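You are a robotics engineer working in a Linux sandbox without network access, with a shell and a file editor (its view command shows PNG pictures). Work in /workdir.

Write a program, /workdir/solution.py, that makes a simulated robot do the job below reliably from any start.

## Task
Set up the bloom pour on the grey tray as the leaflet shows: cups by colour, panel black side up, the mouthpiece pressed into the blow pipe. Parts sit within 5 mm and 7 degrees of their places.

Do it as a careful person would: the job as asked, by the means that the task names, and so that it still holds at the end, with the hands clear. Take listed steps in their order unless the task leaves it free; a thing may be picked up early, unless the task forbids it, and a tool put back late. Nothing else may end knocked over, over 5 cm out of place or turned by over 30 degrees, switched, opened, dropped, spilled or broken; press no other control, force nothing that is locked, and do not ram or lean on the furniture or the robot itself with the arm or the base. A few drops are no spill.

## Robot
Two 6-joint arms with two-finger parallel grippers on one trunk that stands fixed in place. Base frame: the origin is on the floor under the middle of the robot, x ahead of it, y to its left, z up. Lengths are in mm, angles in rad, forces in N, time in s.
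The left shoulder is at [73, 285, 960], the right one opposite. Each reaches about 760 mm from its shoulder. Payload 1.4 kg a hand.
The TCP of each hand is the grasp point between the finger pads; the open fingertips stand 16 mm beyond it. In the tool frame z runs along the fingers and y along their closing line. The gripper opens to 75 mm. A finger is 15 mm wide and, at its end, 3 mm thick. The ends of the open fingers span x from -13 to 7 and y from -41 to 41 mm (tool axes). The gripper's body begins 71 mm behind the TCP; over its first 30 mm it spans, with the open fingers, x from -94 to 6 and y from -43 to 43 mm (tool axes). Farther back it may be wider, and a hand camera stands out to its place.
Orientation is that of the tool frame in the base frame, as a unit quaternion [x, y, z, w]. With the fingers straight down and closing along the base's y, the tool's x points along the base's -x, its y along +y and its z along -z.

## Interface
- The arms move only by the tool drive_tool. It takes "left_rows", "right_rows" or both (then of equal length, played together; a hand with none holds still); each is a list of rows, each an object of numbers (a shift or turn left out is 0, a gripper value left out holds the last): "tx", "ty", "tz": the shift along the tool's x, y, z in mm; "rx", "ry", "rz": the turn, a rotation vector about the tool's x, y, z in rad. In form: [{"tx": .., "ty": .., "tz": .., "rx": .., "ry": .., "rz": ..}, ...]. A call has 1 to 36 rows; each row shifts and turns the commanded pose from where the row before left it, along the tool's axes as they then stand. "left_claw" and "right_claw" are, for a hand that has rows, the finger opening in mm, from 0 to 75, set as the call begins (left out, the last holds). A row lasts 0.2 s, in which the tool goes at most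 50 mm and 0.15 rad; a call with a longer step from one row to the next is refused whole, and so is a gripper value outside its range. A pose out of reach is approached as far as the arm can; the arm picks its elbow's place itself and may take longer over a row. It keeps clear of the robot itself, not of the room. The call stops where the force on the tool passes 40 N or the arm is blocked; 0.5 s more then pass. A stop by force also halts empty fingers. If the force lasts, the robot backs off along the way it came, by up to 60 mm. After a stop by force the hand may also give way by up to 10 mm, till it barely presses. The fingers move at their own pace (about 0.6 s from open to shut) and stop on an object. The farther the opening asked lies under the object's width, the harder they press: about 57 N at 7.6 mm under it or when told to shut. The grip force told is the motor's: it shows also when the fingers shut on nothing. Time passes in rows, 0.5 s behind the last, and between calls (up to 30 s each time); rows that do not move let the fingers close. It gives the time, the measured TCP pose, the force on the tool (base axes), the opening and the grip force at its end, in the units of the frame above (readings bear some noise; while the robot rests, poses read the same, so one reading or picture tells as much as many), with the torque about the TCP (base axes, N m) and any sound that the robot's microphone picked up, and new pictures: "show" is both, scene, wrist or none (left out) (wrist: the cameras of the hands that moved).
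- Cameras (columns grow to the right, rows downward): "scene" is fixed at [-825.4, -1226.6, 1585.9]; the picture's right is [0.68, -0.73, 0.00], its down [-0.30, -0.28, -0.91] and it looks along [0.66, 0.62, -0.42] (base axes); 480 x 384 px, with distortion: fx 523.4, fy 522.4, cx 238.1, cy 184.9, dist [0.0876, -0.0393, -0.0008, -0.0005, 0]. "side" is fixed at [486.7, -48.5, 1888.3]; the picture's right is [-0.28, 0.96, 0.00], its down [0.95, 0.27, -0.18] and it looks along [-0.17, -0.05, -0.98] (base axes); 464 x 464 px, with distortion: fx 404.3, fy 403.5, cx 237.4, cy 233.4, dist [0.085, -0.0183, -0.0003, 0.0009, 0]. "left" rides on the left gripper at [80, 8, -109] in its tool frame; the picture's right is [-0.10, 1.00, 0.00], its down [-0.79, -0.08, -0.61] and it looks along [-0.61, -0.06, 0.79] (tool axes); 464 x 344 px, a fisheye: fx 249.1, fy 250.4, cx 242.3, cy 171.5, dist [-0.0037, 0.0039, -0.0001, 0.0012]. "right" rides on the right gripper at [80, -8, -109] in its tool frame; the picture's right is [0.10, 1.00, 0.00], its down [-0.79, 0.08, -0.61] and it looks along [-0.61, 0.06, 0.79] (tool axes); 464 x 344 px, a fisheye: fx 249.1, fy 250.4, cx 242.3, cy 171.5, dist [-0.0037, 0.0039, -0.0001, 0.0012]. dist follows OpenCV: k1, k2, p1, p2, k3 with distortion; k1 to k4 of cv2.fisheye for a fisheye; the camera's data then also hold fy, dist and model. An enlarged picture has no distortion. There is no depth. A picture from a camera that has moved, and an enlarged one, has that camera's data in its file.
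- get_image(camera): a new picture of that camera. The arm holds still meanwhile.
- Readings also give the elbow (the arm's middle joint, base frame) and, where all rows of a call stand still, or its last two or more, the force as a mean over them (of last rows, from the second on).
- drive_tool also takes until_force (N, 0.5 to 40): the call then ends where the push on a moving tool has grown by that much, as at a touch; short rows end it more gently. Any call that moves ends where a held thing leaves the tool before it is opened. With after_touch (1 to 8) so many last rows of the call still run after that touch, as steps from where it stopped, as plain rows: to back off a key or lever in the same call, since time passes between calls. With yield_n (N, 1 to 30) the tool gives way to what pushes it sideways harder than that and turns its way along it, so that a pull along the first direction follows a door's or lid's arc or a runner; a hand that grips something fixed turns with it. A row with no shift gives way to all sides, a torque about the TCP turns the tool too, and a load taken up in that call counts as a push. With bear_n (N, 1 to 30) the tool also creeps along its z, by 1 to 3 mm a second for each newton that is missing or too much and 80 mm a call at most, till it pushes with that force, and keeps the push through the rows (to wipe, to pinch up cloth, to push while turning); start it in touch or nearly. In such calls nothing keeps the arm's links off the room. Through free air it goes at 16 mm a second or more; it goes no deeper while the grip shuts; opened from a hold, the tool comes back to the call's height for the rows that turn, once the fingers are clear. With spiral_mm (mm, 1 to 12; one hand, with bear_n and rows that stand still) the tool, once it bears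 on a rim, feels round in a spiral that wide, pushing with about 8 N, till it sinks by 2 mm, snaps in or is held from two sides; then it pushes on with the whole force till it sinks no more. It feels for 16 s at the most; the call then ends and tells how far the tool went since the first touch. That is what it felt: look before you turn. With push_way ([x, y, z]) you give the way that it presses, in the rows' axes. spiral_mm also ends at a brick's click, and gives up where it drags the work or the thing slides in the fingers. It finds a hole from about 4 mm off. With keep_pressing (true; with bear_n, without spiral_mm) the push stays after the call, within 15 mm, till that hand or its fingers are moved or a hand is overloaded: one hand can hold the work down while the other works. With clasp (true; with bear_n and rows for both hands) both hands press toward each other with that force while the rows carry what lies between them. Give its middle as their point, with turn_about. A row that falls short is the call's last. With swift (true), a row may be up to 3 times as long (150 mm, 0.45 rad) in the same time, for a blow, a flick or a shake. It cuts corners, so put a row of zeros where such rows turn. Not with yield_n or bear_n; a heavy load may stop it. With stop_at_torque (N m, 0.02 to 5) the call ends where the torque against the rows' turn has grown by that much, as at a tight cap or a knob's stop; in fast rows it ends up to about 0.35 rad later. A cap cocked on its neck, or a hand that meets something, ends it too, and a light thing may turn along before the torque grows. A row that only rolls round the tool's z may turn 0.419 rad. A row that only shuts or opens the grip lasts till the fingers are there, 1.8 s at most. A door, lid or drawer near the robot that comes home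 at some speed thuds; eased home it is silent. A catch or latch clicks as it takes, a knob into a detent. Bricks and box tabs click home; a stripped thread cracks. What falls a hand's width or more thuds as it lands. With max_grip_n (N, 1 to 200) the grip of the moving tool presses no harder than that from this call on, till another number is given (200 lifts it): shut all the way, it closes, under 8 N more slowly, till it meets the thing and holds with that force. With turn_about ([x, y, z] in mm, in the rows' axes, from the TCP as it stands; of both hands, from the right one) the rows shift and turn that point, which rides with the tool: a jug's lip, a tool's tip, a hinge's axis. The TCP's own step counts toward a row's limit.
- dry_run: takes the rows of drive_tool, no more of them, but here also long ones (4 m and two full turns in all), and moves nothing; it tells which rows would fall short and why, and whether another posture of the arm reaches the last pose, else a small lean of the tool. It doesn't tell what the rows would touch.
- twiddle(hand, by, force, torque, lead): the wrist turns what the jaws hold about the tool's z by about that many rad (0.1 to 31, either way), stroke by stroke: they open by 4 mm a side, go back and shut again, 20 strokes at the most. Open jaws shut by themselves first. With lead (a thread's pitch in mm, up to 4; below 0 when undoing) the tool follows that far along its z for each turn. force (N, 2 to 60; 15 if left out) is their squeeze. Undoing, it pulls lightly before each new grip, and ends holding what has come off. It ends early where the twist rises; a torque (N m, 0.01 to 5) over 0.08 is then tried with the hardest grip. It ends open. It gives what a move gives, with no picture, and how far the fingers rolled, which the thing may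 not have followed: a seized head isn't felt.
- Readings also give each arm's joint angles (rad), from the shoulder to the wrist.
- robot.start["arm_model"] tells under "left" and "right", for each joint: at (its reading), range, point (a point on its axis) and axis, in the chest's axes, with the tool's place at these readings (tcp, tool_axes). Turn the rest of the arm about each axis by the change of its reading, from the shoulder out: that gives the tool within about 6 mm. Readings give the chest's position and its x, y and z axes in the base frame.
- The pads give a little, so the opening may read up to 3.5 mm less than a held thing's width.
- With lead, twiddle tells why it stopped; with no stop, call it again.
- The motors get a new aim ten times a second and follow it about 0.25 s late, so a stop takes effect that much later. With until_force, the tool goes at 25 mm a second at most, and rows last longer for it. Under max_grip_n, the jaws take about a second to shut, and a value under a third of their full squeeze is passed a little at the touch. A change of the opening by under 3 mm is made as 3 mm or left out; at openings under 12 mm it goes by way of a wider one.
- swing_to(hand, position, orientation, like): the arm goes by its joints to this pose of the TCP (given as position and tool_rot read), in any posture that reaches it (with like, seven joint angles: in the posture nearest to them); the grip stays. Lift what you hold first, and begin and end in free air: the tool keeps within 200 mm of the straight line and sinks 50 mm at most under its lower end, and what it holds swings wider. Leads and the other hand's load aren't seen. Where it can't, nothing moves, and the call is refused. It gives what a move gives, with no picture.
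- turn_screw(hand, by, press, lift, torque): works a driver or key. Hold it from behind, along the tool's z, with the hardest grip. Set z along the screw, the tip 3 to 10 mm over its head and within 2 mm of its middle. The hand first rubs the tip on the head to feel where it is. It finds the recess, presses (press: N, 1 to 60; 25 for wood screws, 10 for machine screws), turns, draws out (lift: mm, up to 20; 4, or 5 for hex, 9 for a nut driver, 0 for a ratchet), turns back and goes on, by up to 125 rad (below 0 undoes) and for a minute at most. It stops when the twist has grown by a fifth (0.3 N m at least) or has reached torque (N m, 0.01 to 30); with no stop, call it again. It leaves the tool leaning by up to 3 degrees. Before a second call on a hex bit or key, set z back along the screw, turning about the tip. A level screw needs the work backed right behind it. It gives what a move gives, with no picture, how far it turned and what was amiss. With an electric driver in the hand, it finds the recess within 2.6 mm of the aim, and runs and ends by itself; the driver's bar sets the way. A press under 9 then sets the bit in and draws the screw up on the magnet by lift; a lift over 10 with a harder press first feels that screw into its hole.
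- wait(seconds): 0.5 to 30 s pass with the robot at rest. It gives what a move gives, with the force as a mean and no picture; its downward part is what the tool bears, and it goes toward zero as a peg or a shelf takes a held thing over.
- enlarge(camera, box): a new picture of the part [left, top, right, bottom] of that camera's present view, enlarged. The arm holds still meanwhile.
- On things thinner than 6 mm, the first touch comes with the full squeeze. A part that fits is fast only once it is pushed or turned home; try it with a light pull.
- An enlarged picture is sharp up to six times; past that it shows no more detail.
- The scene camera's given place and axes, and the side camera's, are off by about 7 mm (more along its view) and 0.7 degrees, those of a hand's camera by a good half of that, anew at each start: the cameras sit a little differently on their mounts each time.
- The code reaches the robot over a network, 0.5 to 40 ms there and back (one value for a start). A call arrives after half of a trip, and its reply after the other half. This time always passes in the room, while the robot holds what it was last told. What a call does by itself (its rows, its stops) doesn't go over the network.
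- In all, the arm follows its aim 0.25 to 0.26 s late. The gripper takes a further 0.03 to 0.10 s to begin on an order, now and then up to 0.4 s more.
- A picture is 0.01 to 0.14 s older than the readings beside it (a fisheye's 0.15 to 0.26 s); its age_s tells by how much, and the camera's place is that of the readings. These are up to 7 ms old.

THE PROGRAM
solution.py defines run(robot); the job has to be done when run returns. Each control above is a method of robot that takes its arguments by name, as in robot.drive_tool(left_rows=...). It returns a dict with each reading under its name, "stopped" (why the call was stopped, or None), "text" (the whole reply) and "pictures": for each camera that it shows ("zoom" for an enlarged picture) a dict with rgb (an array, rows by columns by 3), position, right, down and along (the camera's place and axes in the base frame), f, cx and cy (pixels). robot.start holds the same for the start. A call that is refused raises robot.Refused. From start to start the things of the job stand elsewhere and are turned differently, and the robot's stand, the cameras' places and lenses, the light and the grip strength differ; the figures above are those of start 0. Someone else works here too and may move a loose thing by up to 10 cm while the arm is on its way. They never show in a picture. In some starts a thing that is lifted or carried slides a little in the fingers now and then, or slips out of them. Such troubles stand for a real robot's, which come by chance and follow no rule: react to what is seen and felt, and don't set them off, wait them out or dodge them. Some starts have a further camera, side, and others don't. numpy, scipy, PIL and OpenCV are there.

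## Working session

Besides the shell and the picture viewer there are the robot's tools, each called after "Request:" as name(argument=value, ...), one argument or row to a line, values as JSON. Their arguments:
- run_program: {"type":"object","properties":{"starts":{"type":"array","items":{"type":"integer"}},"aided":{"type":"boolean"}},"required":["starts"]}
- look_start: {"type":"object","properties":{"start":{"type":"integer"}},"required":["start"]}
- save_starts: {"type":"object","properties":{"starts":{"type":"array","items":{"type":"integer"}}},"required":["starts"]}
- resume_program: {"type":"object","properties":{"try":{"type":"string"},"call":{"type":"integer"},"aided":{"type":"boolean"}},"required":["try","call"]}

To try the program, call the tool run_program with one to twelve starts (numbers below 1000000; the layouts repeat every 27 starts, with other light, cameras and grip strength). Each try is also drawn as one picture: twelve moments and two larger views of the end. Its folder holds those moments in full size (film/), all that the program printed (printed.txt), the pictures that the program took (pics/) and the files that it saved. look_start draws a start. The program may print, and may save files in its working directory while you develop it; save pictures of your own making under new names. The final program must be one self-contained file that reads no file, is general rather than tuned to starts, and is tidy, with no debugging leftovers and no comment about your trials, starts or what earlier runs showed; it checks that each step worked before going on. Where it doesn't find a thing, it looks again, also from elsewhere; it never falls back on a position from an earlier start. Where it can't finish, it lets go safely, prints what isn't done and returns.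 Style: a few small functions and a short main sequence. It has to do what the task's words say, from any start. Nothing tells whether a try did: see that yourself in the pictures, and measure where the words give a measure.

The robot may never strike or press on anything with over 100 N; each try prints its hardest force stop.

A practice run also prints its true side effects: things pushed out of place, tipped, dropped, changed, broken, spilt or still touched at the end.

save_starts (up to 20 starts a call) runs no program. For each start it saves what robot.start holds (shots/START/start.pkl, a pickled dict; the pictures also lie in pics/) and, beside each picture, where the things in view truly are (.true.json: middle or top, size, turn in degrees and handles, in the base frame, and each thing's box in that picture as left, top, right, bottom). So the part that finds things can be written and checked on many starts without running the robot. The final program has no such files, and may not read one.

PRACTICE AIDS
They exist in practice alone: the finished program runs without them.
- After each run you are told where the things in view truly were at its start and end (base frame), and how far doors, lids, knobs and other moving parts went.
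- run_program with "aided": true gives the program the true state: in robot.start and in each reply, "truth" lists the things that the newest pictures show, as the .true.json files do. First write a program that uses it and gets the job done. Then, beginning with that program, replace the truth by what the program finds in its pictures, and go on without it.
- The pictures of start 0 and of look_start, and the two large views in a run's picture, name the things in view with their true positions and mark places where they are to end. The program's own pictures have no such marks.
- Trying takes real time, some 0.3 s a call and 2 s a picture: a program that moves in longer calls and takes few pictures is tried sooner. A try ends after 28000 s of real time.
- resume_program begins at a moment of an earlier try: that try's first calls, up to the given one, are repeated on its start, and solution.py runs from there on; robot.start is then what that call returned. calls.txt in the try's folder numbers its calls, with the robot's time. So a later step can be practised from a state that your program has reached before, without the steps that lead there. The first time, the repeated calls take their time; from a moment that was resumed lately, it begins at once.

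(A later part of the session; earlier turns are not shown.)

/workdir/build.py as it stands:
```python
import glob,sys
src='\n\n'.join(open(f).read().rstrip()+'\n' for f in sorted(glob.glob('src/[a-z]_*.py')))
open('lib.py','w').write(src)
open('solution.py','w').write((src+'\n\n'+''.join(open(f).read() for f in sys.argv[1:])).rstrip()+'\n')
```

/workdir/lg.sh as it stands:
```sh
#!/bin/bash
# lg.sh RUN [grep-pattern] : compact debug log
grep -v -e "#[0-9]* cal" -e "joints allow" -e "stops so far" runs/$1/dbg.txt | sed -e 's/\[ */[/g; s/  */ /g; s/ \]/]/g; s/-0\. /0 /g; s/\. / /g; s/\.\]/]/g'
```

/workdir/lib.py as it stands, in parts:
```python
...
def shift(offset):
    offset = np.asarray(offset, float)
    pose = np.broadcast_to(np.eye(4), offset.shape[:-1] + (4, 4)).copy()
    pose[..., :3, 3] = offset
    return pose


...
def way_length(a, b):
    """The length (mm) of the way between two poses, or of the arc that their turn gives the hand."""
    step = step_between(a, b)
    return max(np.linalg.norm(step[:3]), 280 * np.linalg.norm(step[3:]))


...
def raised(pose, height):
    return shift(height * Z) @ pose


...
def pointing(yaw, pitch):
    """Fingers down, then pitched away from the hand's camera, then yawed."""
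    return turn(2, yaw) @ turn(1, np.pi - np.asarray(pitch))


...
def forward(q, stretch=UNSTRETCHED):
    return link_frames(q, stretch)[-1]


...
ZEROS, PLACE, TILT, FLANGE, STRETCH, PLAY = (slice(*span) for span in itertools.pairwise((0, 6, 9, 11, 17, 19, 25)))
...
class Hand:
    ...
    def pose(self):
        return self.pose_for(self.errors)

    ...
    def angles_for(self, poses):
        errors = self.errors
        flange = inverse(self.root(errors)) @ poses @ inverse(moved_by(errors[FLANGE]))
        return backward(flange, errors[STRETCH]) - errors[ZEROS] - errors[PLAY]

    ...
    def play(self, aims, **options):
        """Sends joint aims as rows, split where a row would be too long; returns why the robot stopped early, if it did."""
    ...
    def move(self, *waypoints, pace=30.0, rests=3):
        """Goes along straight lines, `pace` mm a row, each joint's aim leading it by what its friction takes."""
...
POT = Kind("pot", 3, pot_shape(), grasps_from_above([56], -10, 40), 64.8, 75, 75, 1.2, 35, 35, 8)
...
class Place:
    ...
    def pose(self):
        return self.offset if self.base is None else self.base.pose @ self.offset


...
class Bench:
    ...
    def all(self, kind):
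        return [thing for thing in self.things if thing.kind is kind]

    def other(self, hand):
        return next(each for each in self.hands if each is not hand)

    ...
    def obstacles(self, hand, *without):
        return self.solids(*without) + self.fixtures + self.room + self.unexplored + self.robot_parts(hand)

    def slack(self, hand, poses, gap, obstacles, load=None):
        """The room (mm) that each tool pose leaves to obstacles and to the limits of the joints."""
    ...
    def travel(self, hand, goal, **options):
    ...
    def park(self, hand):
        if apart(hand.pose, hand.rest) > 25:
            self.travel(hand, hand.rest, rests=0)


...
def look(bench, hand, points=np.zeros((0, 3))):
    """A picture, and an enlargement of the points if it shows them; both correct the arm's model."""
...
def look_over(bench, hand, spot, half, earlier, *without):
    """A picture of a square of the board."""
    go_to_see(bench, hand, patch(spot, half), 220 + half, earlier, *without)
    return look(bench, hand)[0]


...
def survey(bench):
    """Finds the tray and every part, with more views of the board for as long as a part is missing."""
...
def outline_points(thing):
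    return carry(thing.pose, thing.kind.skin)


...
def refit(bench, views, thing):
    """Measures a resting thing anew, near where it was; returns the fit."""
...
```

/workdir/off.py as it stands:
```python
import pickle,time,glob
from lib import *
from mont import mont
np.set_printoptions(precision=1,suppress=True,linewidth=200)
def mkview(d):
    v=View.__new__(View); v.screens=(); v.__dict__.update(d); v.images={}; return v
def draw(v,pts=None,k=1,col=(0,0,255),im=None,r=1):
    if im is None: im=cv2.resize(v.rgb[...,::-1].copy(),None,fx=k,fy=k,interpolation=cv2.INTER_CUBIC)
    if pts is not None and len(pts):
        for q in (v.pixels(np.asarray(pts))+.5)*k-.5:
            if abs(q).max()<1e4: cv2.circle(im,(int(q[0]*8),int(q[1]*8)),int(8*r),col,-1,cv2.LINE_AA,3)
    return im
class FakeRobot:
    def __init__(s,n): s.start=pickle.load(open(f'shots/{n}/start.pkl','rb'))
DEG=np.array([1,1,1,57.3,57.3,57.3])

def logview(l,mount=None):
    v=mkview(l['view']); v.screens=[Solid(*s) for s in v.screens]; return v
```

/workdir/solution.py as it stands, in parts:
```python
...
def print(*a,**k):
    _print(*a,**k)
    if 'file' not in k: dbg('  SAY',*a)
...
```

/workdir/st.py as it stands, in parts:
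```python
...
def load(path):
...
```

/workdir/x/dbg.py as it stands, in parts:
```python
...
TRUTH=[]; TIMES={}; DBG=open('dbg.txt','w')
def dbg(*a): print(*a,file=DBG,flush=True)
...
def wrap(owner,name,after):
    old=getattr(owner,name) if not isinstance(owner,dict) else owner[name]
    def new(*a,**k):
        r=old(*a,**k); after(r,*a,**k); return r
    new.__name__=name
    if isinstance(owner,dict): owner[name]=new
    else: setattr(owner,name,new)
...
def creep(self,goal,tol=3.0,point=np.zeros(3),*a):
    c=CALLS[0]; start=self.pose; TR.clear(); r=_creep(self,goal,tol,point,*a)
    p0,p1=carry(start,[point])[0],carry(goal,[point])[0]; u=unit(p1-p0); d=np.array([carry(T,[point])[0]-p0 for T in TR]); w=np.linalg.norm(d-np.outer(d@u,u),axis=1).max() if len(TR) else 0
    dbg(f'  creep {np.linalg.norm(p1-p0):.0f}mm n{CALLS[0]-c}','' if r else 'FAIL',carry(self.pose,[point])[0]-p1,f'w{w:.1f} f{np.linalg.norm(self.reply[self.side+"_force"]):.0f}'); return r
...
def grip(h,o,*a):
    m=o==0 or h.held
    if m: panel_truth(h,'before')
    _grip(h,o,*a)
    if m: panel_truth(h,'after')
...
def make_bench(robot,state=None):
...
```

```bash
cd /workdir && grep -l -i "crack" runs/*/printed.txt | tr '\n' ' '; echo; for f in $(grep -l -e "dent" runs/04[56]*/printed.txt runs/043*/printed.txt); do echo "# $f $(grep -h '^METHODS' $(dirname $f)/solution.py)"; cut -c1-420 $f; done
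```

```text
runs/034_start3/printed.txt runs/034_start5/printed.txt runs/034_start9/printed.txt runs/046_start0/printed.txt runs/046_start7/printed.txt 
# runs/045_start2/printed.txt METHODS=[('A',200,64,62),('B',2.5,63,62)]
A 62:64.0/0.7S>0.5 q0; 63:64.0/0.4S>0.7; 64:64.0/0.6>0.1; 62:64.2/0.2>0.9 q3; 61:64.2/1.3>1.2; 64:64.0/0.7>1.2; 65:64.0/0.4>0.3 q1; 66:64.0/1.0>0.6; 63:64.0/0.4S>0.2; 66:64.0/1.0>0.8 q1; 64:64.0/1.0>0.2; 66:64.0/0.1>0.0; 65:64.0/0.1>0.1 q1 LOST; 66:64.0/0.1>0.0; 64:64.0/0.0>0.1; 64:64.0/0.0>0.0 q4 LOST; 65:64.0/0.0>0.1; 65:64.0/0.2>1.1; 66:64.0/0.2>0.0 q3 LOST; 65:64.0/0.2>0.6; 66:64.0/0.5>1.1; 64:64.0/0.7>0.8 q2 den
gone
# runs/045_start3/printed.txt METHODS=[('A',200,64,62),('B',2.5,63,62)]
A 66:64.0/0.0>0.2 q2 LOST; 62:64.1/0.5S>0.3; 64:64.1/0.7>0.6; 65:64.1/1.0S>0.3 q2; 64:64.1/0.3S>1.1; 65:64.1/0.3S>0.4; 64:64.1/0.5S>0.5 q2; 64:64.1/0.0S>0.3; 63:64.1/0.2>0.6; 65:64.1/1.1>0.2 q1; 63:64.1/0.8>0.5; 65:64.0/0.1>0.0; 65:64.0/0.0>0.0 q0 LOST; 66:64.0/0.1>0.0; 66:64.0/0.0>0.1; 67:64.0/0.0>0.0 q0 LOST; 63:64.1/0.1>0.3; 63:64.1/0.1>0.1; 64:64.1/0.8>0.5 q1 LOST; 64:64.1/0.4>1.0; 68:64.0/0.1>0.1; 65:64.1/1.1>0.
B 62:63.2/1.5>2.0 q4; 61:63.4/1.5>1.9; 61:63.6/2.0>2.1; 65:62.7/0.4S>0.7 q3; 64:62.9/0.5S>1.4; 64:62.9/0.3S>0.3; 63:63.0/0.2S>0.9 q1; 68:63.0/0.2>0.0; 65:62.1/0.6>0.2; 67:63.0/0.0>0.1 q2 LOST; 63:63.1/0.8>0.5s; 67:63.0/0.1>0.0; 65:63.1/0.2S>0.9 q2; 64:63.2/0.3>0.0; 62:63.4/0.9>2.0; 65:63.1/0.5>1.0 q1 LOSTs; 66:63.1/0.6>0.5s; 66:63.1/1.4>0.2s; 66:63.1/1.2>0.9 q9 LOSTs; 61:63.5/1.7>1.5; 66:62.7/1.0S>1.1; 64:62.9/1.3S>0
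# runs/045_start7/printed.txt METHODS=[('A',200,64,62),('B',2.5,63,62)]
A 61:64.3/0.8S>0.6 q1; 65:64.3/0.9>0.9; 63:64.3/0.5S>0.3; 64:64.3/0.3>0.5 q1; 60:64.3/1.8>1.4; 65:64.3/1.0>1.0; 63:64.3/1.2S>0.6 q1; 66:64.3/0.3>0.5; 63:64.3/1.1S>0.6; 63:64.3/1.6>1.2 q3; 64:64.3/1.0>0.1; 65:63.9/0.2>0.2; 65:63.9/0.0>0.0 q0 LOST; 67:63.9/0.0>0.1; 65:63.9/0.1>0.1; 67:63.9/0.1>0.1 q2 LOST; 64:63.9/0.0>0.0; 63:64.3/0.7>0.1; 65:64.3/0.4>1.0 q0; 64:64.3/1.2>1.2; 67:63.9/0.0>0.1; 62:64.3/1.3>1.0 q2 dent 0
B 66:63.2/0.8>0.5 q0 LOSTs; 66:63.2/1.9>0.7; 69:63.2/0.2S>0.1; 64:63.2/1.3>1.4 q3; 64:63.2/1.0S>1.2; 60:63.2/1.2>1.4; 67:62.9/0.2>0.0 q4 LOST; 68:62.9/0.2>0.1; 65:63.2/0.1>0.1; 64:63.2/1.3S>1.3 q2; 63:63.2/1.1>0.4; 66:62.9/0.4>0.5; 66:63.2/0.8>1.1 q1; 67:63.2/0.3>1.3; 64:63.2/0.8>1.2; 66:63.2/0.5S>0.8 q3; 68:63.2/0.7>0.7s; 68:63.2/0.8S>1.0; 65:63.2/0.8>1.4 q3; 61:62.6/2.9S>2.8; 61:63.2/1.8>2.2s; 66:63.2/0.7S>0.7 q1 d
# runs/045_start9/printed.txt METHODS=[('A',200,64,62),('B',2.5,63,62)]
A 63:64.4/0.8>0.8 q3; 66:64.0/1.2>0.3; 61:64.4/1.2>1.3; 62:64.0/0.7>0.8 q2; 62:64.4/1.0>1.1; 66:64.0/0.0>0.1; 64:64.0/0.5>0.6 q1; 61:64.0/0.4>0.4; 63:64.0/0.5>0.4; 64:64.0/0.2>0.0 q0 LOST; 63:64.0/0.1>0.8; 65:64.0/0.1>0.6; 62:64.4/0.8>0.8 q3; 65:64.0/0.9>0.2; 66:64.0/0.6>0.3; 63:64.4/0.8>1.2 q3; 65:64.0/1.1>0.6s; 66:64.0/0.7>0.7; 65:64.0/0.5>0.2 q2 LOSTs; 62:64.4/1.4>1.8; 65:64.0/0.3>0.3; 65:64.0/0.1>0.0 q2 LOST dent
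gone
# runs/046_start0/printed.txt METHODS=[('A',200,64,57),('B',200,62,56)]
A 58:64.3/1.4>1.2 q4; 59:64.3/1.1>1.8; 58:64.3/1.4>1.5; 59:64.3/1.4>1.5 q4; 57:64.4/2.4>1.9; 60:64.3/1.5>0.7; 58:64.3/1.3>2.0 q4; 60:64.1/0.9S>0.8; 57:64.3/0.9>1.0; 59:64.1/0.6>0.8 q2; 59:64.1/0.6>0.6; 60:64.0/0.0>0.1; 60:64.1/0.4>0.3 q1; 60:64.1/0.8>0.3; 59:64.1/0.8S>0.3; 60:64.1/0.5S>0.4 q2; 60:64.3/1.2>0.9; 58:64.3/1.3>1.3 dent 6
B 59:62.3/1.9>1.7 q4; 59:62.3/2.3>2.1; 60:62.3/1.3>1.6; 60:62.4/1.9>1.9 q4; 61:62.3/2.3>2.2; 60:62.4/2.0>2.1; 62:62.3/2.5>1.6 q3; 60:62.4/2.6>2.3; 59:62.4/3.1>2.4; 56:61.6/0.1S>0.0 q10 LOSTCRACK dent 10
# runs/046_start3/printed.txt METHODS=[('A',200,64,57),('B',200,62,56)]
A 58:64.3/1.5>2.1 q3; 60:64.2/1.6>1.5; 58:64.3/2.6>2.3; 60:64.2/1.6>1.1 q4; 59:64.3/1.7>2.6; 58:64.3/1.2>1.8; 58:64.3/1.6>1.8 q4; 60:64.2/1.4>1.1; 57:64.3/1.6>1.7; 60:64.2/1.1>1.4 q3; 60:64.1/0.0S>0.7; 58:64.1/0.5>0.9s; 62:64.1/0.8>0.2 q0; 61:64.1/0.2>0.4; 61:64.1/0.1>0.0; 62:64.1/0.8S>0.6 q2; 60:64.2/0.8>1.5; 58:64.2/1.4>1.3 dent 0
B 57:62.4/2.4>2.6 q5; 58:62.4/2.5>2.5; 60:62.3/1.7>1.9; 55:62.6/3.2>2.4 q8; 59:61.9/2.3S>2.1; 58:62.3/2.7>1.5; 59:62.4/2.1>2.3 q6; 57:62.6/3.9>3.7; 57:62.1/3.3S>3.5; 53:62.6/3.6>3.5 q9; 56:62.0/2.4S>2.5; 56:62.4/2.1>2.3; 55:62.4/2.9>2.7 q9; 57:62.3/2.0>1.7; 50:62.6/3.4>3.5; 54:62.1/3.0S>3.0 q9; 52:62.5/3.3>3.2; 52:61.6/4.0S>3.3 dent 3
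# runs/046_start7/printed.txt METHODS=[('A',200,64,57),('B',200,62,56)]
A 58:64.3/2.2>1.7 q4; 60:64.3/1.1>1.4; 57:64.3/2.7>2.3; 60:64.3/2.3>1.8 q4; 58:64.3/2.3>2.9; 58:64.3/2.4>1.7; 59:64.3/1.8>1.7 q4; 62:64.3/1.5>1.3; 59:64.3/1.2>1.4; 58:64.3/1.5>1.3 q4; 60:64.3/0.9S>0.4; 59:64.3/0.4>0.3s; 59:64.3/0.9>0.6 q1; 61:64.3/0.4S>0.5; 61:64.3/1.1>1.2s; 63:64.3/0.6>0.6 q1; 57:64.3/1.6>1.8; 57:64.3/1.9>1.6 dent -1
B 57:62.6/2.9>3.1 q5s; 57:62.6/2.6>2.6; 60:62.2/1.6>2.0; 59:62.6/2.8>2.6 q6; 58:62.6/2.5>2.7; 56:61.5/2.8S>2.8; 56:61.9/2.2S>2.9 q8; 55:62.6/3.1>3.1; 53:62.2/3.7S>2.8; 52:62.6/2.8>3.4 q10; 52:62.2/3.5S>3.3CRACK dent 5
# runs/046_start8/printed.txt METHODS=[('A',200,64,57),('B',200,62,56)]
A 59:64.3/1.5>1.9 q3; 58:64.5/2.1>2.2; 59:64.3/1.8>2.1; 59:64.3/2.5>1.8 q4; 60:64.3/2.0>1.7; 60:64.3/1.5>2.0; 60:64.3/2.0>1.8 q4 LOST; 62:64.3/1.3>0.3; 58:64.3/2.3>2.4; 60:64.3/0.9>1.5 q2 LOST; 58:64.3/1.5>1.4; 61:64.0/0.1>0.0; 59:64.3/1.1>0.7 q2 LOST; 61:64.0/0.3>0.7s; 59:64.3/1.0>1.5; 61:64.3/1.5>1.0 q2 LOST; 60:64.3/1.4>0.8; 59:64.3/1.6>1.6 dent 0
NoWay('the left arm cannot reach')
```

```bash
cd /workdir && for f in runs/034_start3 runs/034_start5 runs/034_start9 runs/033_start* runs/035_start*; do echo "# $f $(grep -h '^METHODS' $f/solution.py | cut -c1-200)"; head -c 900 $f/printed.txt; done; python - <<'E'
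import json,glob
f=glob.glob('/workdir/shots/0/pics/*side*.true.json') or glob.glob('/workdir/shots/0/**/*.true.json',recursive=True)
d=json.load(open(f[0]))
for t in (d if isinstance(d,list) else d['things']):
    if 'pot' in t['name']: print(t); break
E
```

```text
# runs/034_start3 METHODS=[('A',1,53),('B',1.5,70)]
A d0 66/1.1>66/1.4, d0 59/14.6>55/3.8CRACK
B d0 54/4.3>54/3.5CRACK
# runs/034_start5 METHODS=[('A',1,53),('B',1.5,70)]
A d0 66/1.2>66/0.7, d0 66/0.7>66/0.4, d0 65/0.8>65/0.5, d0 66/0.4>66/0.4, d0 62/3.4>62/3.6, d1 65/1.5>65/1.1, d1 65/0.8>65/1.2, d1 65/1.0>65/0.3, d1 56/16.9>48/4.5CRACK
B d0 56/3.8>56/3.8, d2 58/3.2>58/3.4, d1 60/1.1>60/0.8, d2 60/1.4>60/1.1, d1 60/1.6>60/1.8, d2 60/1.6>60/1.4, d1 56/3.7>56/3.1, d4 55/3.9>55/4.1CRACK
# runs/034_start9 METHODS=[('A',1,53),('B',1.5,70)]
A d0 66/1.8>66/1.6, d0 66/2.4>66/2.7, d0 69/0.9>69/0.3, d0 68/0.6>68/0.6, d0 68/0.6>68/0.0, d2 65/2.5>65/2.8, d2 65/2.7>65/2.1, d2 56/7.6>51/3.3CRACK
B d0 60/1.6>60/2.1, d0 60/0.8>60/1.2, d0 59/0.5>59/1.8, d0 52/1.7>0/0.0sCRACK
# runs/033_start9 
Traceback (most recent call last):
  File "solution.py", line 1613, in put
    relocate(bench, thing)
    ~~~~~~~~^^^^^^^^^^^^^^
  File "solution.py", line 1751, in relocate
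    def relocate(b,t): dbg(f'  RELOCATE {t}'); _relocate(b,t); dbg(f'  found {t}',t.pose[:3,3])
                                               ~~~~~~~~~^^^^^
  File "solution.py", line 1379, in relocate
    raise Lost(f"the {thing} was not found again")
<run_path>.Lost: the pot was not found again
real 725
# runs/035_start3 
10 d0 4,-2,2 0.9/1.7/2.2; d0 7,0,-3 1.6/1.7/2.2; d0 7,-1,-3 0.8/2.1/2.3; d0 8,-1,-5 1.5/1.9/2.7; d0 18,-3,-9 0.0/0.0/0.1 LOST; d0 41,-4,-8 0.1/0.1/0.1 LOST; d0 29,-6,-9 0.1/0.1/0.1 LOST; d0 57,-12,-7 0.0/0.0/0.0 LOST; d0 67,-18,-7 0.1/0.1/0.0 LOST; d1 87,-34,-6 0.0/0.1/0.0 LOST; d1 123,-62,-8 0.0/0.0/0.0 LOST; d-1 163,-107,25 0.1/0.1/0.1 LOSTs
NoWay('the left arm finds no free way')
# runs/035_start9 
10 d0 2,1,4 1.0/1.5/2.3; d0 1,0,2 1.2/2.0/1.8; d0 -3,1,0 1.7/1.7/1.9; d0 -7,-0,0 1.5/1.8/1.8; d0 -7,0,2 1.2/2.8; d0 -16,2,-7 1.0/1.4/1.2; d0 -19,1,-8 0.0/0.1/0.3 LOST; d0 -19,3,-6 0.7; d0 -24,1,-10 0.0 LOST; d-1 -23,3,-11 0.7 LOST; d0 -27,2,-7 0.0 LOST; d0 -30,4,-14 0.2 LOST
0 d0 -18,2,-8 0.0 LOST; d0 -26,5,-8 0.1 LOST; d0 -23,1,-7  LOST; d0 -38,-2,-13  LOST; d0 -20,3,-7 0.0/0.2 LOST; d0 -27,3,-10  LOST; d0 -28,3,-9 0.0 LOST; d0 -54,-0,-18  LOST; d0 -32,2,-7  LOST; d0 -22,-0,-6  LOST; d0 -30,-0,-17 0.1 LOST; d0 -54,-0,-31  LOST
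{'name': 'stand pot', 'centre': [472.0, 236.0, 759.0], 'size': [95.0, 95.0, 61.0], 'yaw': -101.0, 'tilt': 0, 'foot_top_z': [729.0, 790.0], 'box': [317, 310, 352, 344]}
```

```bash
cd /workdir && python - <<'E'
import pickle,numpy as np
np.set_printoptions(precision=1,suppress=True,linewidth=200)
for run,a,b in (('047_start0',486,497),('047_start13',654,668)):
    M=pickle.load(open(f'runs/{run}/moves.pkl','rb'))
    for m in M:
        if a<=m['call']<=b: print(m['call'],m['t'],m['gap'],m['squeeze'],m['force'],m['torque'],str(m['stopped'])[:40])
    print()
E
./lg.sh 047_start0 | awk '/^== call 473/{p=1} p' | head -12 | cut -c1-200; ./lg.sh 047_start13 | awk '/^== call 637/{p=1} p' | head -16 | cut -c1-200
```

```text
486 572.0 75.0 0.0 [-0.1, -0.1, 2.2] [0.01, 0.05, -0.04] None
488 573.2 75.0 0.0 [-1.4, 0.3, 2.9] [0.1, -0.03, -0.04] None
489 573.9 75.0 0.1 [-0.8, 0.1, -0.7] [-0.05, 0.0, -0.03] None
490 576.0 65.9 0.2 [1.9, 0.4, 0.5] [0.0, 0.01, -0.01] None
491 577.2 65.0 0.2 [-0.4, 0.3, 0.5] [0.0, 0.01, 0.0] None
492 578.3 75.0 0.0 [-0.2, 0.2, -0.3] [0.02, 0.01, 0.0] None
493 579.0 75.0 0.1 [0.3, 0.4, 0.5] [-0.02, 0.04, -0.01] None
494 580.3 63.0 0.0 [0.2, 0.5, 0.0] [0.03, -0.01, 0.01] None
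495 581.0 63.0 0.1 [-0.2, 0.1, 0.3] [0.01, -0.01, 0.0] None
496 582.4 75.0 0.0 [0.7, 0.7, -0.3] [-0.03, 0.0, 0.0] None
497 583.1 75.0 0.0 [0.0, 0.0, 0.9] [0.0, -0.03, 0.0] None

654 738.8 74.9 0.2 [-4.5, 0.1, 1.4] [0.06, 0.08, -0.07] None
655 739.7 74.9 0.1 [-6.5, -0.3, 1.2] [-0.06, -0.07, -0.07] None
656 740.5 74.9 0.1 [-0.5, -0.5, 0.1] [-0.02, -0.01, -0.05] None
657 741.8 65.1 0.8 [1.1, -0.4, 0.2] [0.01, 0.02, 0.01] stopped in row 3 (left hand): the held t
658 742.5 65.1 0.7 [-0.2, -1.0, 0.2] [0.01, 0.01, 0.02] None
659 743.2 65.1 0.7 [0.1, 1.0, -0.1] [0.01, -0.03, -0.01] None
660 744.6 74.9 0.1 [-0.9, -0.1, 0.0] [0.0, -0.01, 0.02] None
661 745.3 74.9 0.1 [0.3, 0.1, 0.8] [-0.02, -0.01, 0.01] None
662 746.2 64.0 0.1 [-0.2, 0.6, -0.6] [0.0, 0.02, 0.01] stopped in row 3 (left hand): the held t
663 746.9 64.0 0.0 [-0.4, -0.1, -0.1] [0.02, -0.01, 0.01] None
664 747.7 64.0 0.0 [0.4, 0.2, 0.6] [-0.01, 0.0, 0.01] None
665 749.0 74.9 0.0 [-0.6, -0.5, -0.5] [-0.04, 0.02, 0.0] None
666 749.7 74.9 0.1 [-0.9, -0.5, 0.1] [0.02, 0.01, 0.03] None
667 751.0 62.0 0.1 [-0.2, -0.6, 0.1] [-0.01, 0.02, 0.01] None
668 751.7 62.0 0.1 [0.4, 0.4, 0.1] [0.05, 0.0, -0.02] None

== call 473 t1154 left pot [99.5 364.8] -> [-82 -54 5] cost 8 yaw -14 pitch 0 h 56
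 grip 75 -> 75.0 0.1N z 291.4
 #89 refit pot 432/0.72 [0.3 0.4 0 0.1 -0.1 -1.2] -> [99.8 365.3 0.7] yaw 0 lean 0.1 ERR[0.1 0.1 0.7]
 creep 6mm n2 [0.1 -0.5 1.8] w1.0 f3
 creep 32mm n6 [0.7 0.1 0.6] w1.0 f2
 #90 refit pot 169/0.61 [-0.3 -0.2 -0.6 0 0 -0] -> [99.5 365 0.1] yaw 0 lean 0.2 ERR[-0.2 -0.1 0.1]
 creep 2mm n1 [-0.3 -0.7 0.2] w0.8 f3
 grip 65 -> 65.9 0.2N z 56.3
 TEXT 491 heard: crack
 grip 75 -> 75.0 0.0N z 56.3
 grip 63 -> 63.0 0.0N z 56.3
 grip 75 -> 75.0 0.0N z 56.3
== call 637 t1494 left pot [99.9 240.3] -> [-82 -54 5] cost 7 yaw -59 pitch 0 h 56
 grip 75 -> 74.9 0.0N z 294.7
 #110 refit pot 461/0.77 [0.7 0.1 -0.1 -0.1 -0.1 0.3] -> [100.6 240.4 0.4] yaw 2 lean 0.1 ERR[0.8 0.3 0.4]
 creep 6mm n3 [-0.2 -0.6 0.7] w3.2 f6
 creep 31mm n6 [0 -0.3 0.1] w2.4 f3
 #111 refit pot 228/0.83 [0.8 0.4 0.2 0 -0.1 2.3] -> [101.4 240.8 0.6] yaw 4 lean 0.2 ERR[1.6 0.8 0.6]
 creep 1mm n3 [-0.7 0.3 -0.5] w1.0 f7
 STOP 657 stopped in row 3 (left hand): the held thing left the tool; the commanded pose is now the measured one
 grip 65 -> 65.1 0.7N z 56.3
 grip 75 -> 74.9 0.1N z 56.3
 STOP 662 stopped in row 3 (left hand): the held thing left the tool; the commanded pose is now the measured one
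 TEXT 662 heard: crack
 grip 64 -> 64.0 0.0N z 56.3
 grip 75 -> 74.9 0.0N z 56.3
 grip 62 -> 62.0 0.1N z 56.3
 grip 75 -> 74.9 0.1N z 56.3
```

```bash
cd /workdir && grep -n -A22 "^def wedge\|^def take_hold" bak/src_1300/h_work.py | head -50; python - <<'E'
import pickle,numpy as np
from lib import forward
for run in ('044_start0','044_start2','044_start4','044_start7','047_start4','047_start7'):
    M=pickle.load(open(f'runs/{run}/moves.pkl','rb')); line=[]; 
    for m in M:
        if 62<m['gap']<67 and (m['held'] in('pot','None')):
            z=forward(m['motors'])[2,3]
            line.append((z,m['squeeze'],m['held']))
        elif line:
            if len(line)>3: print(run[4:],' '.join(f"{z-line[0][0]:.0f}:{s:.1f}" if h=='None' else f"{s*10:.0f}" for z,s,h in line)[:230])
            line=[]
E
```

```text
29:def take_hold(hand, kind, entry, grasp):
30-    """Shuts the fingers at the grasp. That would crack a thin pot, so there they are set and wedged down its taper."""
31-    if kind is not POT:
32-        if hand.creep(grasp, 1.5):
33-            hand.grip(0, kind.force)
34-    elif hand.creep(entry, 1.5):
35-        hand.grip(kind.width + 4)
36-        hand.grip(kind.width)
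37-        for _ in range(16):
38-            height = hand.pose[2, 3] - grasp[2, 3]
39-            if hand.squeeze >= kind.force or height < -6:
40-                break
41-            hand.nudge(hand.angles_for(raised(grasp, height - 2.2)), rows=6)
42-        hand.slacken()
43-
44-
45-def pick(bench, leg):
46-    hand, thing, kind = leg.hand, leg.thing, leg.thing.kind
47-    bench.park(bench.other(hand))
48-    hand.grip(kind.opening)
49-    bench.travel(hand, thing.pose @ leg.come @ shift(-kind.back * Z))
50-    check_around(bench, hand, thing)
51-    hand.creep(thing.pose @ leg.come @ shift((5 - kind.back) * Z))
start0 0:0.1 -3:0.1 -2:0.1 -0:0.1 5:0.0 5:0.0 9:0.0 23:0.0 16:0.0 41:0.0 236:0.0 234:0.2
start0 0:0.0 1:0.1 5:0.1 12:0.1 21:0.0 42:0.1 245:0.1 245:0.1
start0 0:0.0 -2:0.1 -2:0.0 -2:0.0 -4:0.0 -6:0.1 -8:0.0 -10:0.1 -10:1.0 -11:0.2 -12:0.6 -14:0.6 -15:1.1 -16:1.5 -17:1.0 -18:1.8 -19:1.6 -18:1.6 -17:1.9 -14:1.4 -6:1.8 3:2.1 5:1.5 12 18 21 21 18 15 18 15 8 18 13 20 17
start0 0:0.1 -0:0.1 -1:0.0 -1:0.0 -1:0.0 -2:0.1 -5:0.0 -8:0.1 -12:0.0 -14:0.7 -15:0.4 -17:0.0 -19:0.8 -20:1.2 -21:1.7 -21:1.9 -21:1.2 -18:1.0 -18:1.2 -14:1.4 -9:1.2 0:1.8 5:1.1 13 16 10 14 16 14 17 11 15 16 12 10
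start0 0:0.1 -2:0.1 -5:0.0 -5:0.2 -6:0.1 -8:0.1 -9:0.3 -10:0.2 -11:0.8 -12:0.7 -13:3.8 -13:0.6 -12:1.0 -6:0.3 1:0.7 8:1.3 10:0.9 4 8 3 6 7 8 4 8 6 9 3 3
start2 0:0.1 2:0.1 4:0.0 9:0.0 12:0.2 25:0.1 45:0.0 234:0.0 233:0.1
start2 0:0.0 1:0.1 4:0.1 12:0.1 20:0.0 43:0.0 234:0.1 233:0.0
start2 0:0.0 2:0.1 5:0.0 9:0.1 18:0.1 38:0.0 232:0.1 232:0.0
start2 0:0.0 3:0.0 4:0.0 11:0.1 20:0.0 22:0.1 46:0.1 231:0.0 231:0.0
start2 0:0.0 -2:0.0 -2:0.1 -3:0.1 -6:0.0 -9:0.1 -10:0.1 -12:0.0 -13:0.7 -15:0.7 -16:0.9 -17:0.9 -19:0.0 -22:0.1 -25:0.2 -24:0.4 -24:1.1 -24:0.5
start4 0:0.0 -1:0.0 1:0.0 7:0.1 12:0.0 19:0.1 40:0.0 240:0.0 239:0.1
start4 0:0.1 -2:0.2 -1:0.0 -1:0.2 -2:0.0 -3:0.1 -5:0.3 -6:0.8 -7:0.7 -8:0.7 -8:0.4 -9:0.3 -10:1.7 -11:0.4 -11:1.1 -11:1.4 -12:1.5 -12:1.8 -8:1.0 -8:1.6 -6:1.8 -2:1.5 9:1.7 14:1.8 12 18 19 13 12 13 11 16 15 19 10 11
start4 0:0.2 -2:0.1 -2:0.0 -2:0.1 -6:0.0 -8:0.0 -8:0.5 -9:0.5 -9:0.4 -10:0.9 -11:0.9 -12:1.2 -14:1.5 -15:1.3 -16:1.8 -16:2.0 -15:2.4 -13:2.2 -13:2.1 -10:2.2 -1:1.6 6:2.2 8:2.0 27 21 23 19 20 13 24 18 24 17 19 21 17 18 21
start4 0:0.1 -1:0.2 -1:0.0 -1:0.0 -3:0.1 -6:0.2 -7:0.2 -6:0.4 -7:0.9 -8:0.2 -9:0.5 -10:1.2 -11:0.8 -12:1.2 -13:0.5 -15:1.9 -14:1.7 -13:1.5 -12:1.5 -9:2.0 -1:1.7 8:1.7 9:1.7 19 18 19 11 18 19 15 16 18 14 20 18
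start7 0:0.1 1:0.0 4:0.1 11:0.1 23:0.1 48:0.1 242:0.1
start7 0:0.1 -2:0.0 -2:0.0 -2:0.0 -3:0.0 -5:0.0 -7:0.1 -8:0.9 -8:0.2 -10:0.8 -11:0.7 -13:1.3 -14:0.3 -15:1.4 -18:2.5 -17:2.5 -16:2.0 -13:1.9 -5:2.7 5:2.9 7:2.3 25 21 26 21 24 24 22 19 23 23 20 24 24 23 23 26 20 21 19
start7 0:0.1 -3:0.1 -4:0.0 -3:0.1 -6:0.0 -7:0.0 -9:0.1 -10:0.4 -11:0.1 -11:0.7 -12:1.3 -14:1.0 -14:0.9 -16:1.7 -16:1.5 -17:1.4 -18:2.0 -17:1.3 -16:1.3 -13:1.7 -7:1.3 4:1.4 6:1.8 13 18 14 19 18 17 20 19 22 11 19 18 16 19 19 17 11
start7 0:1.3 0:1.1 -1:1.1 -3:1.6 -4:1.9 -3:1.6 -3:1.4 3:1.8 9:1.5 19:1.5 21:1.5 17 19 19 16 14 18 14 15 19 14 14 12
start4 0:0.1 0:0.1 5:0.1 12:0.1 21:0.1 40:0.1 245:0.1 244:0.1
start4 0:0.1 1:0.0 5:0.0 11:0.1 22:0.0 44:0.2 238:0.0 237:0.0
start4 0:1.8 23 20 16 23 19 17 24 19 14 14 11 12 10 18 18 15 23 14 18 20 18
start4 0:2.2 0:1.4 16 16 16 16 8 15 18 16 14 13 18 20 10 17 14 13 14 12
start4 0:2.7 0:2.6 25 21 26 20 23 26 24 25 21 31 23 23 24 29 29 22 21
start7 0:0.1 0:0.0 4:0.0 12:0.1 23:0.1 45:0.1 236:0.0 235:0.1
start7 0:0.1 -2:0.0 2:0.0 9:0.1 15:0.1 33:0.1 229:0.1 229:0.0
start7 0:1.0 0:1.6 17 18 17 18 17 19 18 21 18 17 14 20 17 17 21 20 20 19
start7 0:1.9 0:2.0 15 22 16 16 18 20 17 20 21 17 24 22 20 24 13 28 23 21 21 17 16 19 16 18 15
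start7 0:1.3 0:1.6 14 14 8 9 13 12 15 13 7 10 19 11 12 12 4 12 8 9 12
```

```bash
cd /workdir && cat sh2.py; python - <<'E'
import pickle,cv2,numpy as np
L,_=pickle.load(open('runs/047_start0/log.pkl','rb'))
for i,l in enumerate(L):
    if 415<l['call']<520: print(i,l['call'],l['tag'][:40],l['view']['rgb'].shape)
E
```

```text
from off import *
import sys
# overlays of the tray marks and logged things on logged views: RUN cols scale idx...
LOG=pickle.load(open(sys.argv[1]+'/log.pkl','rb'))[0]
marks=tray_shape()[0]; K={k.name:k for k in (CUP,BOTTLE,POT,PANEL,STICK,PIPE,MOUTHPIECE)}
k=float(sys.argv[3]); ims=[]
for i in [int(a) for a in sys.argv[4:]]:
    l=LOG[i]; v=logview(l); kk=k*464/v.rgb.shape[1]
    th=[]
    for n,p,pose in l['things']:
        t=Thing(K[n],pose)
        if p: t.shape=cup_shape(p,True)
        th.append(t)
    sol=[s for t in th for s in t.solids]
    im=draw(v,visible_edges(v,marks,np.eye(4),sol)[:,POINT],kk,(0,0,255),r=0.7)
    for t in th:
        e=visible_edges(v,t.shape,t.pose,[s for o in th if o is not t for s in o.solids])
        draw(v,carry(t.pose,e[:,POINT]),kk,(0,255,0),im,0.7)
    im=im[::-1,::-1].copy(); cv2.putText(im,f"{i} {l['tag'][:40]}",(3,14),0,0.5,(0,255,255),1); ims.append(im)
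mont(ims,'v/a.png',int(sys.argv[2]),1)
77 417 glance<let_go<put<deliver (344, 464, 3)
78 418 glance<let_go<put<deliver (464, 464, 3)
79 423 glance<approach<bring<bring (344, 464, 3)
80 424 glance<approach<bring<bring (464, 464, 3)
81 433 glance<pick<bring<bring (464, 464, 3)
82 446 glance<set_down<<genexpr><put (344, 464, 3)
83 447 glance<set_down<<genexpr><put (464, 464, 3)
84 454 glance<set_down<<genexpr><put (344, 464, 3)
85 455 glance<set_down<<genexpr><put (464, 464, 3)
86 471 glance<let_go<put<deliver (344, 464, 3)
87 472 glance<let_go<put<deliver (464, 464, 3)
88 477 glance<approach<bring<bring (344, 464, 3)
89 478 glance<approach<bring<bring (464, 464, 3)
90 487 glance<pick<bring<bring (464, 464, 3)
91 509 glance<let_go<pick<bring (344, 464, 3)
92 510 glance<let_go<pick<bring (464, 464, 3)
93 512 glance<look_over<relocate<relocate (344, 464, 3)
94 514 glance<look_over<relocate<relocate (344, 464, 3)
95 516 glance<look_over<relocate<relocate (344, 464, 3)
96 518 glance<look_over<relocate<relocate (344, 464, 3)
```

```bash
cd /workdir && python - <<'E'
import pickle,cv2,numpy as np
L,_=pickle.load(open('runs/047_start0/log.pkl','rb'))
ims=[L[i]['view']['rgb'][::-1,::-1,::-1] for i in (89,90,92)]
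cv2.imwrite('v/a.png',np.hstack(ims))
E
```

```text
(no output)
```

View /workdir/v/a.png

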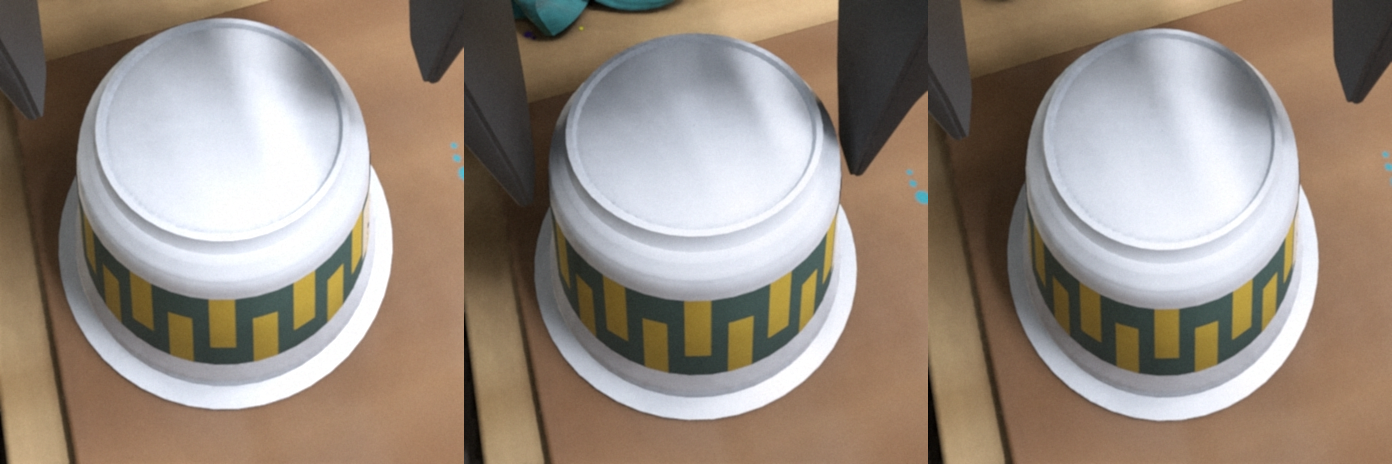

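```bash
cd /workdir && python - <<'E'
import json,glob,re,numpy as np
for run in ('044_start0','044_start2','044_start4','044_start7','047_start0','047_start13','047_start4','047_start7'):
    n=int(run.split('start')[1]); P={}
    for f in glob.glob(f'shots/{n}/**/*.true.json',recursive=True):
        d=json.load(open(f))
        for t in (d if isinstance(d,list) else d['things']):
            if 'pot' in t['name']: P[tuple(np.round(t['centre'][:2],-1))]=t['yaw']
    P=sorted(P.items(),key=lambda e:e[0][1])
    txt=open(f'runs/{run}/dbg.txt').read().split('== call')
    for s in txt:
        m=re.match(r' (\d+) t\d+ (\w+) pot \[\s*(\S+)\s+(\S+?)\s*\].* yaw (\S+) pitch (\S+)',s)
        if m:
            y=float(m[4]); py=P[0 if y<0 else 1 if y<300 else 2][1]; g=float(m[5])
            print(run,m[2],round(y),'potyaw',py,'grasp',g,'p',m[6],'rel30',(g-py)%30,'rel180',(g-py)%180,'CRACK' if 'crack' in s else '',re.findall(r'took (.*)',s)[:1],'S' if 'left the tool' in s else '')
E
```

```text
044_start0 left 239 potyaw -101.0 grasp -105.0 p 0 rel30 26.0 rel180 176.0  ['65.2 1.6N z 49'] 
044_start0 left 365 potyaw 180.0 grasp -12.0 p 0 rel30 18.0 rel180 168.0  ['65.2 1.9N z 47'] 
044_start0 right -297 potyaw -80.0 grasp 90.0 p 10 rel30 20.0 rel180 170.0  ['65.8 0.6N z 56'] 
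044_start2 left 240 potyaw -130.0 grasp -57.0 p 0 rel30 13.0 rel180 73.0 CRACK ['65.2 0.4N z 45'] 
044_start2 left 241 potyaw -130.0 grasp 50.0 p 0 rel30 0.0 rel180 0.0  [] 
044_start4 left 240 potyaw -130.0 grasp -75.0 p 0 rel30 25.0 rel180 55.0  ['65.3 1.8N z 55'] 
044_start4 right -296 potyaw -80.0 grasp 132.0 p 0 rel30 2.0 rel180 32.0  ['65.3 2.4N z 54'] 
044_start4 left 365 potyaw 180.0 grasp 77.0 p 30 rel30 17.0 rel180 77.0  ['65.3 1.7N z 52'] 
044_start7 left 240 potyaw -130.0 grasp 60.0 p 0 rel30 10.0 rel180 10.0  ['65.3 2.5N z 51'] 
044_start7 left 365 potyaw 180.0 grasp -13.0 p 0 rel30 17.0 rel180 167.0  ['65.3 1.3N z 50'] 
044_start7 right -297 potyaw -80.0 grasp 121.0 p 0 rel30 21.0 rel180 21.0  ['65.3 1.6N z 65'] S
047_start0 left 239 potyaw -101.0 grasp -90.0 p 0 rel30 11.0 rel180 11.0  ['65.2 1.6N z 56'] 
047_start0 left 365 potyaw 180.0 grasp -14.0 p 0 rel30 16.0 rel180 166.0 CRACK ['75.0 0.0N z 56'] 
047_start13 left 240 potyaw -130.0 grasp -59.0 p 0 rel30 11.0 rel180 71.0 CRACK ['74.9 0.1N z 56'] S
047_start4 left 240 potyaw -130.0 grasp -75.0 p 0 rel30 25.0 rel180 55.0  ['65.3 1.8N z 55'] 
047_start4 right -296 potyaw -80.0 grasp 117.0 p 0 rel30 17.0 rel180 17.0  ['64.3 1.4N z 54'] S
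047_start4 left 365 potyaw 180.0 grasp 77.0 p 30 rel30 17.0 rel180 77.0  ['63.6 2.6N z 56'] S
047_start7 left 240 potyaw -130.0 grasp 60.0 p 0 rel30 10.0 rel180 10.0  ['64.9 1.6N z 56'] S
047_start7 right -297 potyaw -80.0 grasp 92.0 p 10 rel30 22.0 rel180 172.0  ['64.3 2.0N z 58'] S
047_start7 left 366 potyaw 180.0 grasp -14.0 p 0 rel30 16.0 rel180 166.0  ['65.3 1.6N z 54'] S
```

```bash
cd /workdir && cat > x/s5.py <<'E'
CR=[]
wrap(Hand,'follow_readings',lambda r,h,a: 'crack' in h.reply['text'] and CR.append(1))
def true_pot(h,t):
    o=np.r_[np.round((np.array([47.7,73.1])-BENCH[0].hands[1].errors[PLACE][:2])/50)*50+(342.3,-3.1),729]
    return min((x for x in TRUTH if 'pot' in x['name']),key=lambda x:np.linalg.norm(t.pose[:3,3]+o-x['centre']))
def pose_for(bench,h,t,rel,pitch,z):
    y0=true_pot(h,t)['yaw']+rel
    T=np.array([shift(t.pose[:3,3]*(1,1,0)+z*Z)@pointing(np.radians(y0+k),np.radians(pitch)) for k in range(0,360,30)])
    ok=np.minimum(bench.slack(h,T,75,bench.obstacles(h,t)),bench.slack(h,raised(T,35),75,bench.obstacles(h,t)))
    return T[np.argmax(ok-2*np.abs(h.angles_for(T)[:,5])-3*np.array([way_length(h.pose,x) for x in T])/280)]
def shut(h,gap,cap):
    t0=h.reply['time_s']; s=h.play([h.aim]*3,max_grip_n=cap,**{h.side+'_claw':gap}); return s,h.reply['time_s']-t0
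def run(robot):
  bench=make_bench(robot); rng=np.random.default_rng(int(abs(robot.start['left_position'][0])*100))
  try:
    for h in bench.hands[::-1]: h.move(h.rest,rests=0)
    survey(bench); T1=time.time()
    for k,t in enumerate(sorted(bench.all(POT),key=lambda t:-t.pose[1,3])):
      h=bench.hands[0 if t.pose[1,3]>0 else 1]; bench.park(bench.other(h)); h.grip(75); CR.clear()
      try:
        look_over(bench,h,t.pose[:2,3],60,[])
        while not CR and time.time()-T1<(k+1)*SPAN:
          rel,pitch,gap=CONDS[rng.integers(len(CONDS))]
          bench.travel(h,raised(pose_for(bench,h,t,rel,pitch,56),30)); refit(bench,look(bench,h,outline_points(t)),t)
          T=pose_for(bench,h,t,rel,pitch,56)
          if way_length(h.pose,raised(T,30))>30: continue
          h.creep(raised(T,22)); h.creep(T,1.5); h.grip(75); out=[]
          for rep in range(6):
            cap=(200,3)[rng.integers(2)]
            s,dt=shut(h,gap,cap); g=f"{'c' if cap<9 else ''}{h.squeeze*10:.0f}{'S' if s else ''}{f'({dt:.1f}s)' if dt>1.75 and not s else ''}"
            h.play([h.aim]*3); g+=f'>{h.squeeze*10:.0f}'+(f'/{h.gap}' if abs(h.gap-gap)>0.7 else '')
            shut(h,75,200); out.append(g)
            if CR: out.append('CRACK'); break
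            h.reply=robot.wait(seconds=1.5); CALLS[0]+=1
          print(f'pot{k} rel{rel} p{pitch} g{gap} z{h.pose[2,3]:.0f}:',' '.join(out)); h.creep(raised(T,30))
      except Trouble as e: print(repr(e))
  except Exception as e: traceback.print_exc(limit=-2)
SPAN=240
CONDS=[(15,0,64),(0,0,65),(15,20,64),(0,20,65),(8,0,64)]
E
python build.py x/dbg.py x/s5.py
```

```text
(no output)
```

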